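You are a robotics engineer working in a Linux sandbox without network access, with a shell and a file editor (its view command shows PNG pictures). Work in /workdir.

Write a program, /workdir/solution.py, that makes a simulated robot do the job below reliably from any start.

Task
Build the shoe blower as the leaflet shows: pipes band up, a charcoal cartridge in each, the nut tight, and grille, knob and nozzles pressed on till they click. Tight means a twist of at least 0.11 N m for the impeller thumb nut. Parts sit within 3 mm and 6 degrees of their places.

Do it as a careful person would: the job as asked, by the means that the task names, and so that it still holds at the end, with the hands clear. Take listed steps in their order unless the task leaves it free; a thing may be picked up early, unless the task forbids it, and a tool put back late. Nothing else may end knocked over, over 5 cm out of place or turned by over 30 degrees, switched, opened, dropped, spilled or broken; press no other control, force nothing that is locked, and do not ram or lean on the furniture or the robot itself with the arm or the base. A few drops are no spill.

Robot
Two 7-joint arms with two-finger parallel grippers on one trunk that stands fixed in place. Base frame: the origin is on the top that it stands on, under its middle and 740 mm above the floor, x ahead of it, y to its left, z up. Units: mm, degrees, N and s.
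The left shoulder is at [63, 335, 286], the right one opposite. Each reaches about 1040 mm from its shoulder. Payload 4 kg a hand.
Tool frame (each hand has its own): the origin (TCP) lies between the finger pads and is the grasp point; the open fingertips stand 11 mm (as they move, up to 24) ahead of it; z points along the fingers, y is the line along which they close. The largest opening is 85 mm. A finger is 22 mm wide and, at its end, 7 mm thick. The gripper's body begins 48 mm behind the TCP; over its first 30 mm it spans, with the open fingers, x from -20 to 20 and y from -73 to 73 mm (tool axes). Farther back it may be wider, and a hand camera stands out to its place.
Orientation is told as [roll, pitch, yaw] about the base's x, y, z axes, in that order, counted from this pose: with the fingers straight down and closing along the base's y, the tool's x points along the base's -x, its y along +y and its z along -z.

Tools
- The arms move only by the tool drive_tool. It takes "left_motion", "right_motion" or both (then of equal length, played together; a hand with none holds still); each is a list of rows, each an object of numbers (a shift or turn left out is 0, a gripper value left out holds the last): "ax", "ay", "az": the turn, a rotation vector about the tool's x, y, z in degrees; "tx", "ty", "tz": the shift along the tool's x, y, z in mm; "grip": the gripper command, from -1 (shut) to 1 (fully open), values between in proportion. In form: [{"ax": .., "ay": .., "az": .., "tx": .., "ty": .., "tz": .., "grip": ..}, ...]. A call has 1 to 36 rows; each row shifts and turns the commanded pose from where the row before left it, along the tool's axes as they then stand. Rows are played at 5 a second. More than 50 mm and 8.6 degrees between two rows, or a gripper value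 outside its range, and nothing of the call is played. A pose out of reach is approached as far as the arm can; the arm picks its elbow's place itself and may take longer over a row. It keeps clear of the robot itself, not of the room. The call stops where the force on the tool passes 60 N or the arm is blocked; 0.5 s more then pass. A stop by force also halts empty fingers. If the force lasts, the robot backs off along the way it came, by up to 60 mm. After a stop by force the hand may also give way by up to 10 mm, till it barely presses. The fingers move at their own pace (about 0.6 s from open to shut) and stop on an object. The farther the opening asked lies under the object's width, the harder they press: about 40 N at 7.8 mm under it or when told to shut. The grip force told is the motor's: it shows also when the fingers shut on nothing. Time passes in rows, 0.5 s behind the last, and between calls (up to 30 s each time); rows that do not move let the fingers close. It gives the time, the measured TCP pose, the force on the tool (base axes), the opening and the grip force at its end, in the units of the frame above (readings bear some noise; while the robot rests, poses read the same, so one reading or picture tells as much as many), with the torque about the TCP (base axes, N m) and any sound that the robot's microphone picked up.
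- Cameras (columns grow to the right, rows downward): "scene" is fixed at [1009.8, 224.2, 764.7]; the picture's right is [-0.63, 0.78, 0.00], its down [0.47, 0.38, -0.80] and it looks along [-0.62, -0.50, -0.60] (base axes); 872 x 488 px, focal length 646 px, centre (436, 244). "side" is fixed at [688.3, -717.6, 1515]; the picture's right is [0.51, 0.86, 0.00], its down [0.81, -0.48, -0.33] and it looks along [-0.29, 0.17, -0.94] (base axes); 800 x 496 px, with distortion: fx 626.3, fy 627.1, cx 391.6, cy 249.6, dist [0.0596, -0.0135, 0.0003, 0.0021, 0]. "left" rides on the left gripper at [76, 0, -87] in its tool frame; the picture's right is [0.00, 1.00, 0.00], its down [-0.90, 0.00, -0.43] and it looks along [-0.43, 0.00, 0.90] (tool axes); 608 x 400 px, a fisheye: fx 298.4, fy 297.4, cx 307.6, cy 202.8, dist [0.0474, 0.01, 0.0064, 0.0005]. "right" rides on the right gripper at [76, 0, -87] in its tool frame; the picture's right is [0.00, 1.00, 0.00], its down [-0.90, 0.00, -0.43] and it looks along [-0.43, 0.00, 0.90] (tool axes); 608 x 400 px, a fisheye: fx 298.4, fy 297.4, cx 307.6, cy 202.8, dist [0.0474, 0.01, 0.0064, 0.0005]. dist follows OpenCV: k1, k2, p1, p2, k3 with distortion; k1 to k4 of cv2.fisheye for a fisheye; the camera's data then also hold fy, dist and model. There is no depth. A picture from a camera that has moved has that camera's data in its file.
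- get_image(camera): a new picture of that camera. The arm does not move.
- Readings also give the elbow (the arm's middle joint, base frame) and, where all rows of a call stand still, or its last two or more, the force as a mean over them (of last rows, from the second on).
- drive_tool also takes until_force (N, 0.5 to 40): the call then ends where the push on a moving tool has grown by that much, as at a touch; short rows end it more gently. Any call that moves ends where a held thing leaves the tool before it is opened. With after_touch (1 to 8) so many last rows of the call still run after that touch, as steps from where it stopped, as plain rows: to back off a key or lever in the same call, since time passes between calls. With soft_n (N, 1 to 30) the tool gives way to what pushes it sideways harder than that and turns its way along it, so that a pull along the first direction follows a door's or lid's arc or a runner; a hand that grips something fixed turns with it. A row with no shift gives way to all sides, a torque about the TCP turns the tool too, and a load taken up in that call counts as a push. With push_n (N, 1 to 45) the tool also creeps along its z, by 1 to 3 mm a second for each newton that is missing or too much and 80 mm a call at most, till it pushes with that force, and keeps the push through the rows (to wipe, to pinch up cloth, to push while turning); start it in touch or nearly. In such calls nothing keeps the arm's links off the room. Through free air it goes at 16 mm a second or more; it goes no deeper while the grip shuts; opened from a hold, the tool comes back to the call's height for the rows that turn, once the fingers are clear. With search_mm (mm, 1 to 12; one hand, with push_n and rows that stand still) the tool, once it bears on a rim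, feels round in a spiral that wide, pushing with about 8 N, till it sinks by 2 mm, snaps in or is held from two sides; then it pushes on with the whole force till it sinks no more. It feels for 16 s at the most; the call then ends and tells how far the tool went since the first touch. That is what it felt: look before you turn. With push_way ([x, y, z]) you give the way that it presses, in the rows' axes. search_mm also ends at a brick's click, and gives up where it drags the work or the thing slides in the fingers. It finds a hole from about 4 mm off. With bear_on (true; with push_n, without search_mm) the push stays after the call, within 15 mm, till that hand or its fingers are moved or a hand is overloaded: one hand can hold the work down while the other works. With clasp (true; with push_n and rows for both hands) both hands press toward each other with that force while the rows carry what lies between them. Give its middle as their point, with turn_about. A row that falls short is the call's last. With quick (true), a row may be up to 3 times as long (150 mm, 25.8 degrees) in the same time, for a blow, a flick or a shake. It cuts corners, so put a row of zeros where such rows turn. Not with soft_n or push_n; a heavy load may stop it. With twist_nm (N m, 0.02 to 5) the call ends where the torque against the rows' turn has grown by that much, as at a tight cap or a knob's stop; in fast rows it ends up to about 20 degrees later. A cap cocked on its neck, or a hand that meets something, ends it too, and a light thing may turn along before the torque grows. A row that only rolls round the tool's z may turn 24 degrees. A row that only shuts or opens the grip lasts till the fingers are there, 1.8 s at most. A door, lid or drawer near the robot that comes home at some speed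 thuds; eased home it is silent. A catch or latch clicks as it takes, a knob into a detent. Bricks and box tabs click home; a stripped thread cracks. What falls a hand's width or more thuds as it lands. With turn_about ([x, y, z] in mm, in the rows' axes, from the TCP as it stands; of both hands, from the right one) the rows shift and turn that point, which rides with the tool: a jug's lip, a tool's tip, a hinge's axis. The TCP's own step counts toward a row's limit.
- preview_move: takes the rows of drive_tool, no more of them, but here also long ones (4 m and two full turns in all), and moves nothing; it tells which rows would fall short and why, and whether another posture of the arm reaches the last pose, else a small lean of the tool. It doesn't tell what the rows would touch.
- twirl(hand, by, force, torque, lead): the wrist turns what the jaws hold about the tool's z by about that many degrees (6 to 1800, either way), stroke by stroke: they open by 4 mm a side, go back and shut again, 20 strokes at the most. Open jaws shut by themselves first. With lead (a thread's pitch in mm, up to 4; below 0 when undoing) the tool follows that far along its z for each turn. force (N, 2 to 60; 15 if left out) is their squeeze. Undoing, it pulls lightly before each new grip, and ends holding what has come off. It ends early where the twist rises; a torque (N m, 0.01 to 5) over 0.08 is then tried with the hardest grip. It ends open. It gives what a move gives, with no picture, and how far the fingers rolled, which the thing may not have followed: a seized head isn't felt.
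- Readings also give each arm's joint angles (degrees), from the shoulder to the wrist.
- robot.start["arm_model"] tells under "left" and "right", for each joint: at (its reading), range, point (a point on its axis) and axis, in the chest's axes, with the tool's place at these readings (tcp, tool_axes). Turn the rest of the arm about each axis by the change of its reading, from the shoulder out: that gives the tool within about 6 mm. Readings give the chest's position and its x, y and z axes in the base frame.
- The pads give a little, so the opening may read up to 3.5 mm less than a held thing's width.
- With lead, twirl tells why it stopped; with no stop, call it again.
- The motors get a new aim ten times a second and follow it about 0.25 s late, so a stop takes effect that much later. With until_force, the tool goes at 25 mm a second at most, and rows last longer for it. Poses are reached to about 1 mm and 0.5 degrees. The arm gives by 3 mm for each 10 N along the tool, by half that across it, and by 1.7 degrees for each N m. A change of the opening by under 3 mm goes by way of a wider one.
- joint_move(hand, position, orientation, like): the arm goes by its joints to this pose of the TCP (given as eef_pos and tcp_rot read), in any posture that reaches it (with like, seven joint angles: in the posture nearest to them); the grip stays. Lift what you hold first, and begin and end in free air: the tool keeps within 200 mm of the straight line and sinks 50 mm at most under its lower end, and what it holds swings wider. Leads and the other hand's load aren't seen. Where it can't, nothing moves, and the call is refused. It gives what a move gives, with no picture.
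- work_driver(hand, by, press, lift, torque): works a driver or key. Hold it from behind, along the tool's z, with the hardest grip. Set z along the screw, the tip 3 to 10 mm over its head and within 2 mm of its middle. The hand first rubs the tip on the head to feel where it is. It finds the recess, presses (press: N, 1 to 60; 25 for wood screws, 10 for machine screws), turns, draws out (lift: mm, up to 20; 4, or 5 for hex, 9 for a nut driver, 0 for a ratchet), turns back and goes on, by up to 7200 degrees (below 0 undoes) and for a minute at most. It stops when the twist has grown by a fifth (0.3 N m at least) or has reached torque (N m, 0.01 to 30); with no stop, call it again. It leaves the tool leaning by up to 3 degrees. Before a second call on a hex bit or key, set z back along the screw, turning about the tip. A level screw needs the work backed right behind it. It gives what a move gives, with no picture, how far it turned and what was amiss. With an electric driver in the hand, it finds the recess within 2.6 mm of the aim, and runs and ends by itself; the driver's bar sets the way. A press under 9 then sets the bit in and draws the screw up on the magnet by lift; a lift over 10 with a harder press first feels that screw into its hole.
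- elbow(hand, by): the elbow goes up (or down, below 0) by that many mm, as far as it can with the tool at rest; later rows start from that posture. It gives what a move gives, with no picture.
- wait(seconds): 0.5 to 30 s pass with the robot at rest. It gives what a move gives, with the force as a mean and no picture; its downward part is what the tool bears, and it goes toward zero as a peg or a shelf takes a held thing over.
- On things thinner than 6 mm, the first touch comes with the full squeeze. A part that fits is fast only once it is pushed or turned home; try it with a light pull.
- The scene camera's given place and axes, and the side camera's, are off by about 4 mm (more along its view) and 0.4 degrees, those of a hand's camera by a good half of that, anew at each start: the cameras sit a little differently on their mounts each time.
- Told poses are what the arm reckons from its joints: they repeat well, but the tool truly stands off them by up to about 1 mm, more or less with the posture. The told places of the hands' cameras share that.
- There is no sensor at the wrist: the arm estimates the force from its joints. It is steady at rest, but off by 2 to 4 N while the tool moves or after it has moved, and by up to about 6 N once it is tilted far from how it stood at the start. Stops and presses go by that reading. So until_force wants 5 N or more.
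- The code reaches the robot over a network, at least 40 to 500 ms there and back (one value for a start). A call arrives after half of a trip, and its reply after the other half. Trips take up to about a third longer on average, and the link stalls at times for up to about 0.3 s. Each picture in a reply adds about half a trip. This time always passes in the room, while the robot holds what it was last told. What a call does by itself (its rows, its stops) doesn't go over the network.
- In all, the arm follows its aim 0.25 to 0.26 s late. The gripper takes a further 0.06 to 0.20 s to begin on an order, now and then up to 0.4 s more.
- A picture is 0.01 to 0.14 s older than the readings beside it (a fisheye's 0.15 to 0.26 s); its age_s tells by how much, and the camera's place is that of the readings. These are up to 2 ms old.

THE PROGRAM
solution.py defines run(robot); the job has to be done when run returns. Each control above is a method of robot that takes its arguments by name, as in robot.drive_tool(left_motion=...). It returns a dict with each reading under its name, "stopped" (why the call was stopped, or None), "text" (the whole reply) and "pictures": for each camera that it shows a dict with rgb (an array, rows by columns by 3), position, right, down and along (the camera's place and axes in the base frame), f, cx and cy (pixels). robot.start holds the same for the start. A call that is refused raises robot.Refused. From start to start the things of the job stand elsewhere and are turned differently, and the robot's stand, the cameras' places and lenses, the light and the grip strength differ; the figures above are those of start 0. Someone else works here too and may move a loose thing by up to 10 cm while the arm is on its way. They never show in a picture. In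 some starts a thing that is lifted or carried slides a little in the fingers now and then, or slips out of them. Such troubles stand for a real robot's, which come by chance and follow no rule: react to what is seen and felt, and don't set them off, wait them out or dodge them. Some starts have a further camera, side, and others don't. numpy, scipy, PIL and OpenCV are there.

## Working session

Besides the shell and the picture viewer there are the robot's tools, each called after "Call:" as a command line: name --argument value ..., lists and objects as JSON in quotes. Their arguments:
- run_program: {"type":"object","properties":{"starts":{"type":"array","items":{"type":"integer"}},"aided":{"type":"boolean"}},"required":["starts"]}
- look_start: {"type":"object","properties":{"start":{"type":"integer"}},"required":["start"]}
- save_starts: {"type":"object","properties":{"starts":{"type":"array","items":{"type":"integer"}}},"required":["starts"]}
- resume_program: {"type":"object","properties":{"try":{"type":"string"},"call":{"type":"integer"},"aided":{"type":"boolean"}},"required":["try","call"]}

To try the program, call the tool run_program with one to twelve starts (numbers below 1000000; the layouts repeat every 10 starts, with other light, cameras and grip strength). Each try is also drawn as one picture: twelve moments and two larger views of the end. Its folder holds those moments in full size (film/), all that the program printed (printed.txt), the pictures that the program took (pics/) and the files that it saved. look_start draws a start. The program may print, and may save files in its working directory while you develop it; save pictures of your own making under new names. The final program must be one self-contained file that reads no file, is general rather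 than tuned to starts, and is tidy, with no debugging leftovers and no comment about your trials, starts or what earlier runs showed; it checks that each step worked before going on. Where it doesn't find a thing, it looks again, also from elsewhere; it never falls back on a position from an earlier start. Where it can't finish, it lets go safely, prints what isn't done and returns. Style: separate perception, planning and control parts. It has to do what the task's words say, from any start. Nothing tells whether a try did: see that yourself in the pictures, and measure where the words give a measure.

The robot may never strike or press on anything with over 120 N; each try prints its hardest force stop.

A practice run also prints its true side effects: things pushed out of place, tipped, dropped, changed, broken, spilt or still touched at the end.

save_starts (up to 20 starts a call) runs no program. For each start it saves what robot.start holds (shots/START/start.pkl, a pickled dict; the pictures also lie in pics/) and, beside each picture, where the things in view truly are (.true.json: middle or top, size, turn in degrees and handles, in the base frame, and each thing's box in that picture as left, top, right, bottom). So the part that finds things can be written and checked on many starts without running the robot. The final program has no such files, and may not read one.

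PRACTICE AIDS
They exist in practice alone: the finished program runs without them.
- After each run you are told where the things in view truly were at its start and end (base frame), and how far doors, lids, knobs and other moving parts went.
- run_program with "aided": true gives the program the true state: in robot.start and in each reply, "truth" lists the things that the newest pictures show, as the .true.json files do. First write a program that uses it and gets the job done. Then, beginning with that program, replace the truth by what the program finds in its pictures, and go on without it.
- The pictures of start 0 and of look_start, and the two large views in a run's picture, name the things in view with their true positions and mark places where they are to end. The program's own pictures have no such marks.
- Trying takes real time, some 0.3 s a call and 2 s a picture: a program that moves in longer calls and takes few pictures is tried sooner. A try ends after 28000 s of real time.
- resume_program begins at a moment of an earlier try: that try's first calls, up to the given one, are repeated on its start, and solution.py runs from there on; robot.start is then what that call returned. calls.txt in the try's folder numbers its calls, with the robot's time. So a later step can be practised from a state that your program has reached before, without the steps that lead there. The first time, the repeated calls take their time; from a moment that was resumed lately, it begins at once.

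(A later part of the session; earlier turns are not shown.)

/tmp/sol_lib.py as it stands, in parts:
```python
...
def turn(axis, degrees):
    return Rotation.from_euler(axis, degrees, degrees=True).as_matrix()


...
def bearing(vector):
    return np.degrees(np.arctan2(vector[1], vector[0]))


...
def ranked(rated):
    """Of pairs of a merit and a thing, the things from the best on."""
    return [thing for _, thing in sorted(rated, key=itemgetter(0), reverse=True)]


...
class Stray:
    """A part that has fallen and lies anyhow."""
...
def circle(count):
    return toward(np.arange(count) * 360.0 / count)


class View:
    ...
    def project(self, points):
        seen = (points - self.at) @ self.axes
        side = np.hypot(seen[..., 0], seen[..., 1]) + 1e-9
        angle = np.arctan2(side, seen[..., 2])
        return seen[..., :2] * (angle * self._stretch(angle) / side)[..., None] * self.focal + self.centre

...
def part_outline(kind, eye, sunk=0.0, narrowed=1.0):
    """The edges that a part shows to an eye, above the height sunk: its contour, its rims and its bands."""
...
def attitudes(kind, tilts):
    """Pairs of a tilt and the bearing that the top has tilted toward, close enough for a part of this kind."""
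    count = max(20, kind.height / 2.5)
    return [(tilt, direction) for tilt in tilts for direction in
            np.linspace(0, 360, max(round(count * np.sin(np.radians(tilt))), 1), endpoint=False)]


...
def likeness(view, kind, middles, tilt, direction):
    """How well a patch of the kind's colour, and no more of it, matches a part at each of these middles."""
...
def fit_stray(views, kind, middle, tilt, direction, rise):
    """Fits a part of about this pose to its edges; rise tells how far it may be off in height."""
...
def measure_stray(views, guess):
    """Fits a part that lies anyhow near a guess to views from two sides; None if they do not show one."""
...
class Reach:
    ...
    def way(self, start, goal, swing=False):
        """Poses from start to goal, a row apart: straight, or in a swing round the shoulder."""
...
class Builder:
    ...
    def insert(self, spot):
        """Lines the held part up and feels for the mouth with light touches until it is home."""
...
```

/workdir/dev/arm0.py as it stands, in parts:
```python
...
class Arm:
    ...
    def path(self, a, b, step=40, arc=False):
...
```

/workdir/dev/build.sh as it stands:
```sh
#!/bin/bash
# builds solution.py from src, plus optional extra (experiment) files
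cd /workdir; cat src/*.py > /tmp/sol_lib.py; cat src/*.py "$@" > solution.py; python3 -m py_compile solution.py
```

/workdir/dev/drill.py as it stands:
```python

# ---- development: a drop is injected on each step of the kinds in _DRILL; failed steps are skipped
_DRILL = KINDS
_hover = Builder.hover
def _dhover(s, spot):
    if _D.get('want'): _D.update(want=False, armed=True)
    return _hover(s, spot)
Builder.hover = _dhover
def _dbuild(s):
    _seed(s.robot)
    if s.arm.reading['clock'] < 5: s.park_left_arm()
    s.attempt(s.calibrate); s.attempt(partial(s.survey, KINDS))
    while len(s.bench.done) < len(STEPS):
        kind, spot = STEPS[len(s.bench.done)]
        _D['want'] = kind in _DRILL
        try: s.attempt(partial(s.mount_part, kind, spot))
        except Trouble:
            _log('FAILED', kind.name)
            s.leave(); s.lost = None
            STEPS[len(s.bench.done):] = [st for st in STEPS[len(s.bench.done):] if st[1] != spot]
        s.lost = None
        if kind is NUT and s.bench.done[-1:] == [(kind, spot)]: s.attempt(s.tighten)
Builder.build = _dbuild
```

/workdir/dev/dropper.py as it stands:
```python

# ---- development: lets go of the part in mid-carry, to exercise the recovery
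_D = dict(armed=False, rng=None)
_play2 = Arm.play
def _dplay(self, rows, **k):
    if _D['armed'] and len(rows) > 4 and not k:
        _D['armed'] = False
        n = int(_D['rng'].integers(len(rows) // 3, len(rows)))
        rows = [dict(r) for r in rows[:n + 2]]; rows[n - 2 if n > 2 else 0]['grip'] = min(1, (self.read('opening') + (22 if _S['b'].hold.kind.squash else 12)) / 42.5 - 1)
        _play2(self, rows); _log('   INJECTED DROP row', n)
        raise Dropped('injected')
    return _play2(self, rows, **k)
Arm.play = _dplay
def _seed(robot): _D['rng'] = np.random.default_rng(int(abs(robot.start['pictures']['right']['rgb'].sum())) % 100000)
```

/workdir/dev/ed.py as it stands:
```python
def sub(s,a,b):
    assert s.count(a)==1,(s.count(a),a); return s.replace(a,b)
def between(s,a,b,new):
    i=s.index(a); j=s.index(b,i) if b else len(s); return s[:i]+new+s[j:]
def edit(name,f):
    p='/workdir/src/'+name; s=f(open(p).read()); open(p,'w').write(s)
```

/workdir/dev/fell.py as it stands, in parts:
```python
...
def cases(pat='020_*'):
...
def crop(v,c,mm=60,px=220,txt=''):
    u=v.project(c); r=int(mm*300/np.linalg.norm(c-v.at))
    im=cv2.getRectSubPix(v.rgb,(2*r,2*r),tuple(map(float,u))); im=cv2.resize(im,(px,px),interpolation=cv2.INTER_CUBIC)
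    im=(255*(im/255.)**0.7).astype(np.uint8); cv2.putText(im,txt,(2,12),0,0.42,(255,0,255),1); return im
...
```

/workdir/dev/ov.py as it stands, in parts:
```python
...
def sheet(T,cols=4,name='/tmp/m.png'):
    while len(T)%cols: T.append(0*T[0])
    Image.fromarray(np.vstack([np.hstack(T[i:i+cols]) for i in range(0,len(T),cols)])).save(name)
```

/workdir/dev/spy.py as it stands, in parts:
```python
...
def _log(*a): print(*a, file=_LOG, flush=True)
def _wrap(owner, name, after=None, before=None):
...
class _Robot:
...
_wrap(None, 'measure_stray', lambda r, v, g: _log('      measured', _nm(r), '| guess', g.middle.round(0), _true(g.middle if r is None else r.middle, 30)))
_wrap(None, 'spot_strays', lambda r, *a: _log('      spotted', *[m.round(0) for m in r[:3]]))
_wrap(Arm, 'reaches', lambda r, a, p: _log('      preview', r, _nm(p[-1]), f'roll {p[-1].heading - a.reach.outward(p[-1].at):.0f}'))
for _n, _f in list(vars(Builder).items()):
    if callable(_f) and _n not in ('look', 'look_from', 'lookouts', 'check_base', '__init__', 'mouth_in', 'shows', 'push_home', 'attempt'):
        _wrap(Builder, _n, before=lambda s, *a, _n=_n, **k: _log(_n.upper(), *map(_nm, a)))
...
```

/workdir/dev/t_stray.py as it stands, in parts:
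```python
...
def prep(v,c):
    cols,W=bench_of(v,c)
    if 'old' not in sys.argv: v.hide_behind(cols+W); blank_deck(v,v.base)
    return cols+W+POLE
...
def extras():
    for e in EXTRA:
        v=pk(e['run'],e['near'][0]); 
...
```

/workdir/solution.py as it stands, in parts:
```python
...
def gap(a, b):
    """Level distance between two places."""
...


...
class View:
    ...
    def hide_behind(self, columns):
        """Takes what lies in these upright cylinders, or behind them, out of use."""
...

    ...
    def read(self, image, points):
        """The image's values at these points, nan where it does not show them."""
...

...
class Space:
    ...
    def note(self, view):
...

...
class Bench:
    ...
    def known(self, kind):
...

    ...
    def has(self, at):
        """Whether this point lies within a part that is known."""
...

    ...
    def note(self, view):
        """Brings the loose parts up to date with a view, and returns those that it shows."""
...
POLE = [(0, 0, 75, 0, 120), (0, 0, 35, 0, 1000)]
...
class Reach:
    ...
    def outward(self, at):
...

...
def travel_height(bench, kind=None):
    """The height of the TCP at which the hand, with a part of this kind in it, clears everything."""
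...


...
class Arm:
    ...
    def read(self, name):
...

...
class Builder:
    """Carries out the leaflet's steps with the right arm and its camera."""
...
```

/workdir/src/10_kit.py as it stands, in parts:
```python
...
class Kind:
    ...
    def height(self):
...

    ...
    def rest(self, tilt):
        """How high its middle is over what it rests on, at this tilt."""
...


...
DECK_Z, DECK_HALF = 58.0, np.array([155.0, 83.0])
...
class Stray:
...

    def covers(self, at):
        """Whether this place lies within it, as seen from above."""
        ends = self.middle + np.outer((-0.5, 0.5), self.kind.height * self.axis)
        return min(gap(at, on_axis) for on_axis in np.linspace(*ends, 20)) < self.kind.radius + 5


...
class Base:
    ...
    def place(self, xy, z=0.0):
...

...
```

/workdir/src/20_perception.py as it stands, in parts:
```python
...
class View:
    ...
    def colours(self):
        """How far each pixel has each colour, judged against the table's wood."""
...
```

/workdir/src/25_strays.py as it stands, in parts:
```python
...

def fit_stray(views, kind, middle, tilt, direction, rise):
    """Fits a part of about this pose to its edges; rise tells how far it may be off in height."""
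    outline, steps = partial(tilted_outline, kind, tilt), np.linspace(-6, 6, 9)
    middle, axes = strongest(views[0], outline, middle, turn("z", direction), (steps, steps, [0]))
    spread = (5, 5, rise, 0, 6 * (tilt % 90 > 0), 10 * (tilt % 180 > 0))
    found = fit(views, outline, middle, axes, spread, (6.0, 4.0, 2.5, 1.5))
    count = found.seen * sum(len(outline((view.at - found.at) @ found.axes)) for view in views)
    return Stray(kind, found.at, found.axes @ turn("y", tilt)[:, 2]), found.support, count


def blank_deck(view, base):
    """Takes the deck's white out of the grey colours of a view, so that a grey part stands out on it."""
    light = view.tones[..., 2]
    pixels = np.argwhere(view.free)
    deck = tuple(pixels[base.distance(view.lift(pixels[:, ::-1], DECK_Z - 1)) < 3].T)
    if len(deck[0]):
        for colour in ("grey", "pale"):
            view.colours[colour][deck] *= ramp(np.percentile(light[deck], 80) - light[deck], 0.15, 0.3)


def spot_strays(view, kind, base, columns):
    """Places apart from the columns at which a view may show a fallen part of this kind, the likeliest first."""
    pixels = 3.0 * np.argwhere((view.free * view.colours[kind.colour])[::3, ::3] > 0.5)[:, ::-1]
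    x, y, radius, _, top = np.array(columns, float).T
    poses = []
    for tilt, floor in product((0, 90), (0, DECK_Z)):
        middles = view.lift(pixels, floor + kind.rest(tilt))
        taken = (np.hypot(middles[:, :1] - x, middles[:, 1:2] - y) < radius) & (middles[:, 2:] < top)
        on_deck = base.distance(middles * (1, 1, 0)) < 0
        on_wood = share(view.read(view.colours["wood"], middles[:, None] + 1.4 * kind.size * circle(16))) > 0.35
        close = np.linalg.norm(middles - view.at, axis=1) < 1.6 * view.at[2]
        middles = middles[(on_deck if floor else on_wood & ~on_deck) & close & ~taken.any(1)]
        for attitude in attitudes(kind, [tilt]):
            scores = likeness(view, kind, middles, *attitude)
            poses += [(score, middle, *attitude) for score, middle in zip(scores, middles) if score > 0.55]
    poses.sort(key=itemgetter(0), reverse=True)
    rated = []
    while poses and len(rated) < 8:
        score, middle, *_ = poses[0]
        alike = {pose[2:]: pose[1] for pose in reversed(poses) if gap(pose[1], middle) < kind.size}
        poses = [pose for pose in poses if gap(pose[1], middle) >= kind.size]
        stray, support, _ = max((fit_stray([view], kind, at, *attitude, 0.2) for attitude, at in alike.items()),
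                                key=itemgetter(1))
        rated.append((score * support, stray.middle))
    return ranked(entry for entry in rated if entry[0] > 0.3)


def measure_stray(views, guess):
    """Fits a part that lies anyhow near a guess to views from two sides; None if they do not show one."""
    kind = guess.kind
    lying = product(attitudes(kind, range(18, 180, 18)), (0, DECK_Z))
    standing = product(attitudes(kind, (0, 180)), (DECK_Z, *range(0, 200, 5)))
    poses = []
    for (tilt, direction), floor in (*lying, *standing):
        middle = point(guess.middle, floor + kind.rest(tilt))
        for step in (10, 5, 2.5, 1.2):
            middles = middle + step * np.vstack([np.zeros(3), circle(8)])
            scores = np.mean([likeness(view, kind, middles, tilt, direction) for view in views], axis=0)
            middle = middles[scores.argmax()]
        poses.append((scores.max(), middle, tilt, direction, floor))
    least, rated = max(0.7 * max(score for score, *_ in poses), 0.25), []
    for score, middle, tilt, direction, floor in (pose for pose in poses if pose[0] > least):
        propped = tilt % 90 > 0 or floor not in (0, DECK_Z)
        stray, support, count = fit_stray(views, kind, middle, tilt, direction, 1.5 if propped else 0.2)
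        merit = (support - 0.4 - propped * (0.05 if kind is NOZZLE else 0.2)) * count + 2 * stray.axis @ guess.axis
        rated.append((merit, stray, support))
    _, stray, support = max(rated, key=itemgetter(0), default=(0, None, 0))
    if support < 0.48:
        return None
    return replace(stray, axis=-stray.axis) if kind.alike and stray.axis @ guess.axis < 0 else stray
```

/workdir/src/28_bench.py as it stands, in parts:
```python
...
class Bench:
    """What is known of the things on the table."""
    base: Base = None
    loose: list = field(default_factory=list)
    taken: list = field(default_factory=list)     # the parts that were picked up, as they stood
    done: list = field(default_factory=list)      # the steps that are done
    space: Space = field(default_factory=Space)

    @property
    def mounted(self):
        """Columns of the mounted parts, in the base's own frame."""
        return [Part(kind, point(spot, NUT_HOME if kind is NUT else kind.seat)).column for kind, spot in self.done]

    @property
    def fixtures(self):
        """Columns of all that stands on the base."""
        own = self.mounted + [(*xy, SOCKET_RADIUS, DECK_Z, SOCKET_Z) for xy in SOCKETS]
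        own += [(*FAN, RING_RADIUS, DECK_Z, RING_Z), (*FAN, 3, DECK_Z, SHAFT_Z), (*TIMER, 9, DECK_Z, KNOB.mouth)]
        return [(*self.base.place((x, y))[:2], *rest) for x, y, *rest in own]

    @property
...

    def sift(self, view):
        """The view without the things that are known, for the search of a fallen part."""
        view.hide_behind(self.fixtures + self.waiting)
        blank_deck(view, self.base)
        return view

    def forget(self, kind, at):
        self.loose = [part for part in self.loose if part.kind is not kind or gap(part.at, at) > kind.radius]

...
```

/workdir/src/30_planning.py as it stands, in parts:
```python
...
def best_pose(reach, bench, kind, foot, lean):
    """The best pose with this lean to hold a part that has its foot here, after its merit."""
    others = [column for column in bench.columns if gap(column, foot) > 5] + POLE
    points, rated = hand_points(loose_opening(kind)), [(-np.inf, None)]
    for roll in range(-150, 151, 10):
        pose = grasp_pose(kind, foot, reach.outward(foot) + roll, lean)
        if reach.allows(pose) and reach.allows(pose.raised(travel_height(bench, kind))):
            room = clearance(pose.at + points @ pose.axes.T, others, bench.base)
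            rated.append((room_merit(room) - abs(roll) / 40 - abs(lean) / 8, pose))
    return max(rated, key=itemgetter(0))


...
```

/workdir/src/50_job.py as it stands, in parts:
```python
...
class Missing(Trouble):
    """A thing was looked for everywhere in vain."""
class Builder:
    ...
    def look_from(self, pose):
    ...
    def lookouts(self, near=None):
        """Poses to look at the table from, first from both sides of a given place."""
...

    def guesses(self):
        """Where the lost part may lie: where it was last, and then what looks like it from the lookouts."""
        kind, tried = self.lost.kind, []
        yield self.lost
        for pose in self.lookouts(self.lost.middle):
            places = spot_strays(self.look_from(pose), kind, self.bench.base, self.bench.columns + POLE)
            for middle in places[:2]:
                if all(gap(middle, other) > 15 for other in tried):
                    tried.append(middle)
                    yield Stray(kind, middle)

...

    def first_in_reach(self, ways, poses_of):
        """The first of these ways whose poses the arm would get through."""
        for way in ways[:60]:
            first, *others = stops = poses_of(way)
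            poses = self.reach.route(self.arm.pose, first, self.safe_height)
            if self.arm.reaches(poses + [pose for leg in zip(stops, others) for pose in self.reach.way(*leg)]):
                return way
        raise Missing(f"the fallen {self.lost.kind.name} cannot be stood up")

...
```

```bash
cd /workdir; export OMP_NUM_THREADS=1 OPENBLAS_NUM_THREADS=1; cat > /tmp/a.py <<'E'
import sys; sys.path.insert(0,'/workdir/dev')
from t_stray import *
C=list(extras())+[c for c in cases() if c['run']=='020_start27' and c['far']==114]
T=[]
for c in C:
    k=c['kind']
    for n in [c['far']]+c['near']:
        v=pk(c['run'],n); prep(v,c['c']); mm=max(45,k.height*.7)
        T.append(crop(v,c['c'],mm,220,f"{c['run'][-2:]}:{n} {k.name}"))
        m=v.colours[k.colour]; rgb=v.rgb; im=np.dstack([m*255]*3).astype(np.uint8); im[v.cover>c['c'][2]]=(0,0,160); im[v.free==0]=(90,0,0); v.rgb=im
        sc=[likeness(v,k,c['c'][None],t,d)[0] for t,d in attitudes(k,[round(c['tilt']/90)*90])]
        T.append(crop(v,c['c'],mm,220,f"like {max(sc):.2f}"))
sheet(T,6)
E
python /tmp/a.py
```

```text
(no output)
```

View /tmp/m.png

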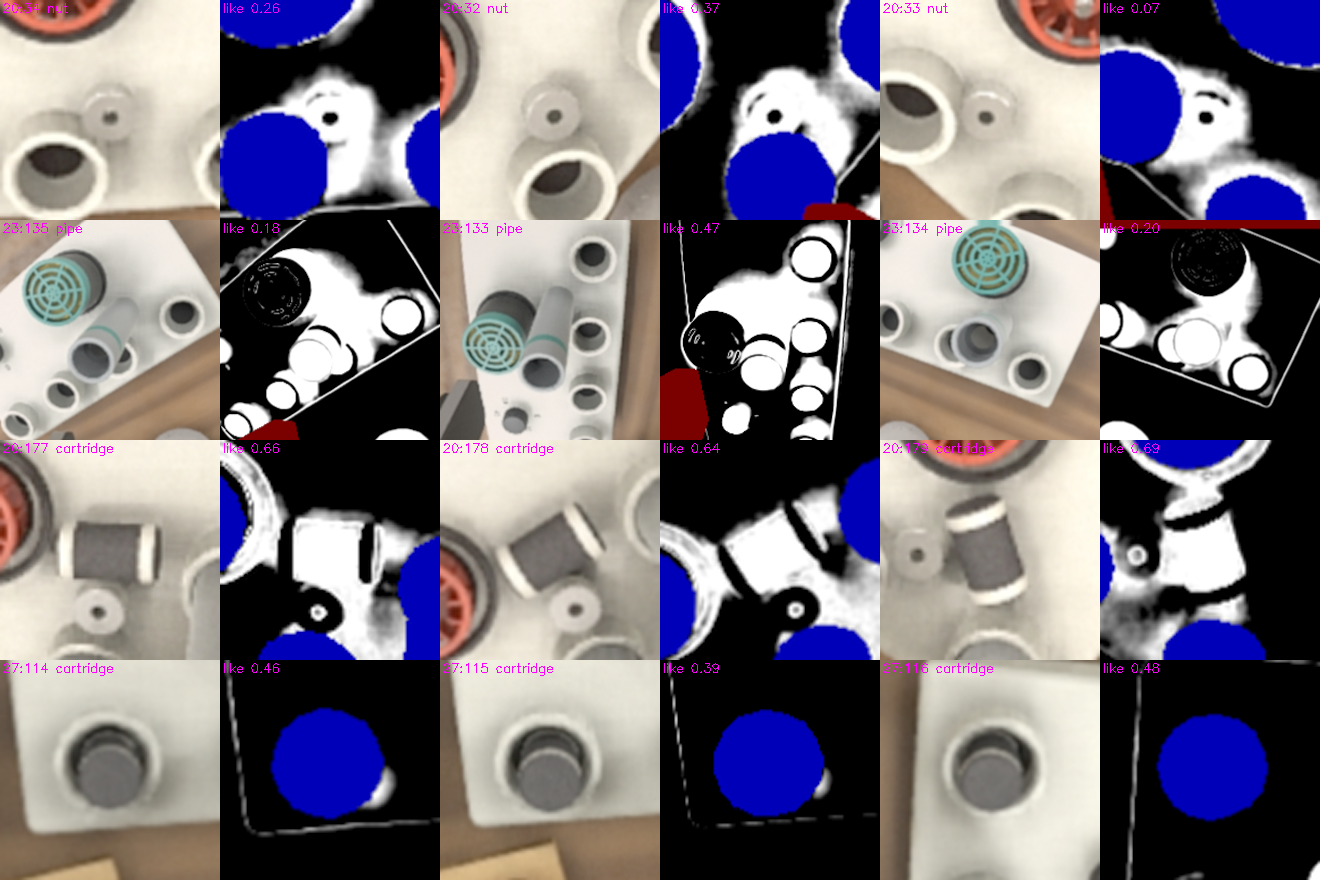

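```bash
cd /workdir; export OMP_NUM_THREADS=1 OPENBLAS_NUM_THREADS=1; cat > /tmp/a.py <<'E'
import sys; sys.path.insert(0,'/workdir/dev')
from t_stray import *
import sol_lib as L
C=list(extras())
T=[]
for c in C[1:]:
    k=c['kind']; V=[pk(c['run'],n) for n in c['near']]
    for v in V: prep(v,c['c'])
    R=[]; f0=fit_stray
    def spy(*a):
        r=f0(*a); R.append((r[1],r[2],r[0],a[3],a[4])); return r
    L.fit_stray=spy
    measure_stray(V,Stray(k,c['c']+(6,-5,4))); L.fit_stray=f0
    R.sort(key=lambda r:-r[0]); print(k.name,c['c'],len(R))
    for s,n,st,t,d in R[:4]: print('  ',round(s,2),round(n),st.middle,round(st.tilt),round(bearing(st.axis)),'from',t,d)
    best=max((fit_stray(V,k,c['c'],t,d,.2) for t,d in attitudes(k,[c['tilt']])),key=lambda r:r[1]); print('  at truth',best[1],best[0].middle,best[0].tilt)
    st=best[0]
    for v in V:
        ax=turn('z',bearing(st.axis))@turn('y',st.tilt); foot=st.middle-k.height/2*st.axis; o=part_outline(k,(v.at-foot)@ax); mm=max(k.radius*1.9,k.height*.75)
        u=v.project(c['c']); r=int(mm*300/np.linalg.norm(c['c']-v.at)); im=crop(v,c['c'],mm,320)
        for p in (v.project(foot+o[:,:3]@ax.T)-u)*160/r+160: cv2.circle(im,tuple(map(int,p)),1,(255,0,255),-1)
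        T.append(im)
sheet(T,4)
E
python /tmp/a.py
```

```text
pipe [ 283. -395.  123.] 228
   0.28 346 [ 286.46 -413.78  108.61] 54 42 from 54 42.857142857142854
   0.28 247 [ 284.44 -414.63   92.38] 67 43 from 72 44.08163265306123
   0.27 382 [ 281.47 -411.63  125.24] 16 89 from 18 90.0
   0.26 406 [ 287.34 -409.36  125.44] 15 112 from 18 112.5
  at truth 0.6512820512820513 [ 281.96 -395.24  122.93] 0.0
cartridge [ 215. -410.   70.] 77
   0.42 201 [ 213.92 -413.1    79.97] 164 173 from 162 180.0
   0.42 192 [ 216.89 -410.83   79.81] 16 -4 from 18 0.0
   0.39 228 [ 210.34 -414.37   73.64] 75 41 from 72 37.89473684210526
   0.38 219 [ 217.26 -412.54   81.09] 147 179 from 144 180.0
  at truth 0.7324561403508771 [ 214.45 -409.34   69.95] 89.99999999999999
```

View /tmp/m.png

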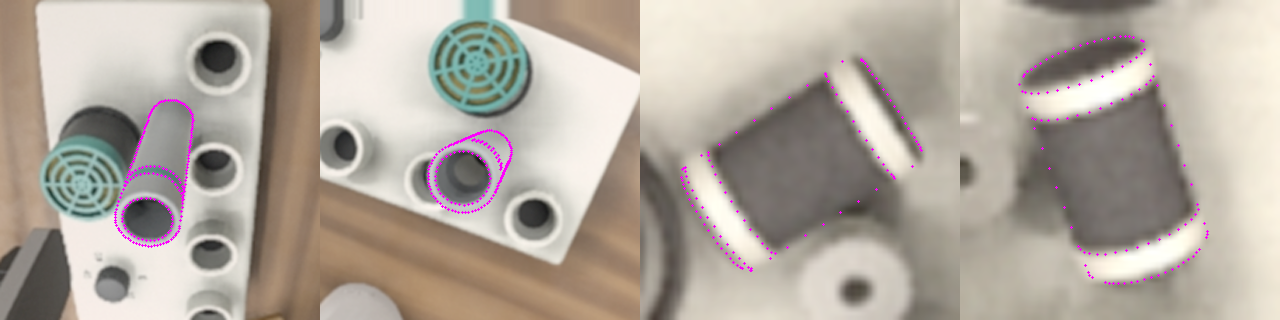

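```bash
cd /workdir; export OMP_NUM_THREADS=1 OPENBLAS_NUM_THREADS=1; cat > /tmp/e.py <<'E'
import sys; sys.path.insert(0,'/workdir/dev')
from ed import *
def f(s):
    s=between(s,'def blank_deck(','def spot_strays(','')
    s=sub(s,'''def fit_stray(views, kind, middle, tilt, direction, rise):
    """Fits a part of about this pose to its edges; rise tells how far it may be off in height."""
    outline, steps = partial(tilted_outline, kind, tilt), np.linspace(-6, 6, 9)
''','''def fit_stray(views, kind, middle, tilt, direction, rise=0.2, reach=6):
    """Fits a part of about this pose to its edges; it may be off by reach, and in height by rise.

    Returns the part, the share of its outline that lies on edges, and how many samples of that are in view.
    """
    outline, steps = partial(tilted_outline, kind, tilt), np.arange(-reach, reach + 1, 1.5)
''')
    s=sub(s,'"""Places apart from the columns at which a view may show a fallen part of this kind, the likeliest first."""','"""Where, apart from the columns, a view\'s colours may show a fallen part of this kind; the likeliest first."""')
    s=sub(s,'''        stray, support, _ = max((fit_stray([view], kind, at, *attitude, 0.2) for attitude, at in alike.items()),
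                                key=itemgetter(1))
        rated.append((score * support, stray.middle))
    return ranked(entry for entry in rated if entry[0] > 0.3)
''','''        stray, support, _ = max((fit_stray([view], kind, at, *attitude) for attitude, at in alike.items()),
                                key=itemgetter(1))
        rated.append((score * support, stray))
    return ranked(entry for entry in rated if entry[0] > 0.3)


def comb_deck(view, kind, base):
    """Where a view's edges may show a fallen part on the deck, against whose white a grey one has no colour."""
    places = product(range(-144, 145, 24), range(-72, 73, 24))
    fits = [fit_stray([view], kind, base.place(xy, DECK_Z + kind.rest(tilt)), tilt, direction, reach=15)
            for xy, (tilt, direction) in product(places, attitudes(kind, (0, 90)))]
    return ranked(((support - 0.3) * count, stray) for stray, support, count in fits if support > 0.4)
''')
    s=sub(s,'''    least, rated = max(0.7 * max(score for score, *_ in poses), 0.25), []
    for score, middle, tilt, direction, floor in (pose for pose in poses if pose[0] > least):
        propped = tilt % 90 > 0 or floor not in (0, DECK_Z)
''','''    least, rated = max(0.7 * max(score for score, *_ in poses), 0.25), []
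    poses = [pose for score, *pose in poses if score > least]
    poses += [(guess.middle, round(way.tilt), bearing(way.axis), round(way.floor)) for way in (guess, guess.flipped)]
    for middle, tilt, direction, floor in poses:
        propped = tilt % 90 > 0 or floor not in (0, DECK_Z)
''')
    s=sub(s,"max(rated, key=itemgetter(0), default=(0, None, 0))","max(rated, key=itemgetter(0))")
    s=sub(s,"return replace(stray, axis=-stray.axis) if","return stray.flipped if")
    return s
edit('25_strays.py',f)
edit('10_kit.py',lambda s:sub(s,'''    def covers(self, at):''','''    @property
    def flipped(self):
        return replace(self, axis=-self.axis)

    def covers(self, at):'''))
edit('28_bench.py',lambda s:between(s,'    def sift(','    def forget(',''))
E
python /tmp/e.py; dev/build.sh dev/spy.py
sed -i 's/v.hide_behind(cols+W); blank_deck(v,v.base)/v.hide_behind(cols+W)/; s/if gap(m,c\[.c.\])<20\]/if gap(m.middle,c["c"])<20]/' dev/t_stray.py
cat > /tmp/a.py <<'E'
import sys; sys.path.insert(0,'/workdir/dev')
from t_stray import *
def two(c):
    k=c['kind']; v=pk(c['run'],c['far']); prep(v,c['c']); t0=time.time(); S=comb_deck(v,k,v.base)
    out=f"{k.name} {c['c']} {time.time()-t0:.0f}s n{len(S)} "+' '.join(f"{s.middle.round(0)}t{s.tilt:.0f}" for s in S[:4])
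    V=[pk(c['run'],n) for n in c['near']]
    for v in V: prep(v,c['c'])
    st=S and measure_stray(V,S[0])
    return out+(f' -> {st.middle} t{st.tilt:.0f}' if st else ' None')
if __name__=='__main__':
    cv2.setNumThreads(1)
    with Pool(2) as p: print('\n'.join(p.map(two,list(extras()),1)))
E
time python /tmp/a.py
```

```text
nut [ 200. -385.   64.] 31s n292 [ 200. -385.   64.]t0 [ 200. -385.   64.]t0 [ 270. -354.   69.]t90 [ 269. -354.   69.]t90 -> [ 199.79 -384.76   63.99] t0
pipe [ 283. -395.  123.] 157s n53 [ 282. -395.  123.]t0 [ 282. -395.  123.]t0 [ 282. -395.  123.]t0 [ 360. -415.   74.]t90 -> [ 281.96 -395.24  122.93] t0
cartridge [ 215. -410.   70.] 45s n114 [ 214. -409.   70.]t90 [ 214. -409.   70.]t90 [ 214. -409.   70.]t90 [ 214. -409.   70.]t90 -> [ 214.57 -409.09   69.67] t90
real	2m45.989s
user	3m58.909s
sys	0m0.287s
```

```bash
cd /workdir; export OMP_NUM_THREADS=1 OPENBLAS_NUM_THREADS=1; cat > /tmp/e.py <<'E'
import sys; sys.path.insert(0,'/workdir/dev')
from ed import *
def f(s):
    s=between(s,'    def guesses(self):','    def first_in_reach(','''    def look_past_known(self, pose):
        """A view from this pose, without the things that are known."""
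        view = self.look_from(pose)
        view.hide_behind(self.bench.fixtures + self.bench.waiting)
        return view

    def guesses(self):
        """Where the lost part may lie: where it was last, and then what looks like it from the lookouts."""
        kind, tried = self.lost.kind, []
        yield self.lost
        by_colour = partial(spot_strays, columns=self.bench.columns + POLE)
        searches = [(by_colour, pose) for pose in self.lookouts(self.lost.middle)]
        searches[2:2] = [(comb_deck, pose) for pose in self.lookouts(self.bench.base.at)[:2]]
        for search, pose in searches:
            for stray in search(self.look_past_known(pose), kind, self.bench.base)[:2]:
                if not any(gap(stray.middle, old.middle) < 15 and abs(stray.axis @ old.axis) > 0.9 for old in tried):
                    tried.append(stray)
                    yield stray

    def find_lost(self):
        """Examines one guess after the other from two sides, until one proves to be the lost part."""
        for guess in self.guesses():
            distance = np.clip(gap(guess.middle, self.reach.shoulder), 215, 580)
            z = self.safe_height if guess.middle[2] > DECK_Z else travel_height(self.bench)
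            views = [self.look_past_known(self.reach.pose(distance, self.reach.outward(guess.middle), z, roll))
                     for roll in (-55, 55)]
            stray = measure_stray(views, guess)
            if stray and not self.bench.has(stray.middle):
                for view in views:
                    self.bench.note(view)
                self.bench.loose = [part for part in self.bench.loose if not stray.covers(part.at)]
                return stray
        raise Missing(f"no {self.lost.kind.name} was found")

''')
    return s
edit('50_job.py',f)
s=open('/workdir/dev/spy.py').read()
s=sub(s,"_wrap(None, 'spot_strays', lambda r, *a: _log('      spotted', *[m.round(0) for m in r[:3]]))","for _n in ('spot_strays', 'comb_deck'): _wrap(None, _n, lambda r, *a, _n=_n, **k: _log('      spotted', _n, *[m.middle.round(0) for m in r[:3]]))")
s=sub(s,"'look_from', 'lookouts',","'look_from', 'look_past_known', 'lookouts',")
open('/workdir/dev/spy.py','w').write(s)
E
python /tmp/e.py; dev/build.sh dev/spy.py; time python dev/t_stray.py 2>&1 | tail -30; dev/build.sh dev/spy.py dev/dropper.py dev/drill.py; python -m pyflakes solution.py 2>&1 | head -5
```

```text
22/20: 34 nut   t180 z64  3s vis1 rank[]/0 |  1.9s tilt   0 floor  60.3 err [ 1. -0.  2.]
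20/23: 35 filte t0   z53  0s vis1 rank[]/0 |  2.9s tilt   0 floor  46.1 err [-1.  0.  0.]
20/27: 38 filte t171 z69  0s vis1 rank[0]/1 |  4.2s tilt   0 floor  58.0 err [-0. -1. -4.]  <<<<
20/27: 45 grill t152 z78  2s vis1 rank[]/3 |  3.8s tilt 152 floor  57.7 err [ 1. -0. -1.]
20/23: 64 pipe  t0   z145 13s vis1 rank[]/2 |  6.8s tilt   0 floor  79.5 err [-1.  0. -0.]
22/23:135 pipe  t0   z123 10s vis1 rank[]/4 |  5.9s tilt   0 floor  57.7 err [-1. -0. -0.]
20/27:114 cartr t0   z78  2s vis1 rank[]/4 |  3.3s tilt  19 floor  57.8 err [4. 1. 2.]  <<<<
20/34: 87 cartr t90  z12  1s vis1 rank[0]/2 |  3.4s tilt  90 floor  -0.0 err [ 2. -5. -0.]  <<<<
22/20:177 cartr t90  z70  1s vis1 rank[0]/1 |  2.8s None
20/27:140 nozzl t180 z22  2s vis1 rank[4]/5 |  3.5s tilt 180 floor  -0.1 err [0. 1. 1.]
64 cases 10 bad
python3.13: No module named pyflakes
real	3m28.512s
user	6m21.186s
sys	0m12.409s
```

```bash
cd /workdir; sed -i "s/_D\['want'\] = kind in _DRILL/_D['want'] = kind in _DRILL and _D['rng'].random() < 0.45/" dev/drill.py; sed -i "s/integers(len(rows) \/\/ 3, len(rows))/integers(2, len(rows))/" dev/dropper.py
cat >> dev/drill.py <<'E'
_fl = Builder.find_lost
def _dfl(s):
    seen = {}
    gi = _Robot.get_image
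    def g(r, **k):
        x = gi(r, **k)
        for t in _S['truth']:
            if t['name'].split()[-1] == s.lost.kind.name.split()[-1]: seen[tuple(np.round(t['centre']).astype(int).tolist())] = t['tilt']
        return x
    _Robot.get_image = g
    try: return _fl(s)
    except Missing: _log('      TRUE', seen); raise
    finally: _Robot.get_image = gi
Builder.find_lost = _dfl
E
dev/build.sh dev/spy.py dev/dropper.py dev/drill.py; python -c "import ast;ast.parse(open('solution.py').read())"
```

```text
(no output)
```

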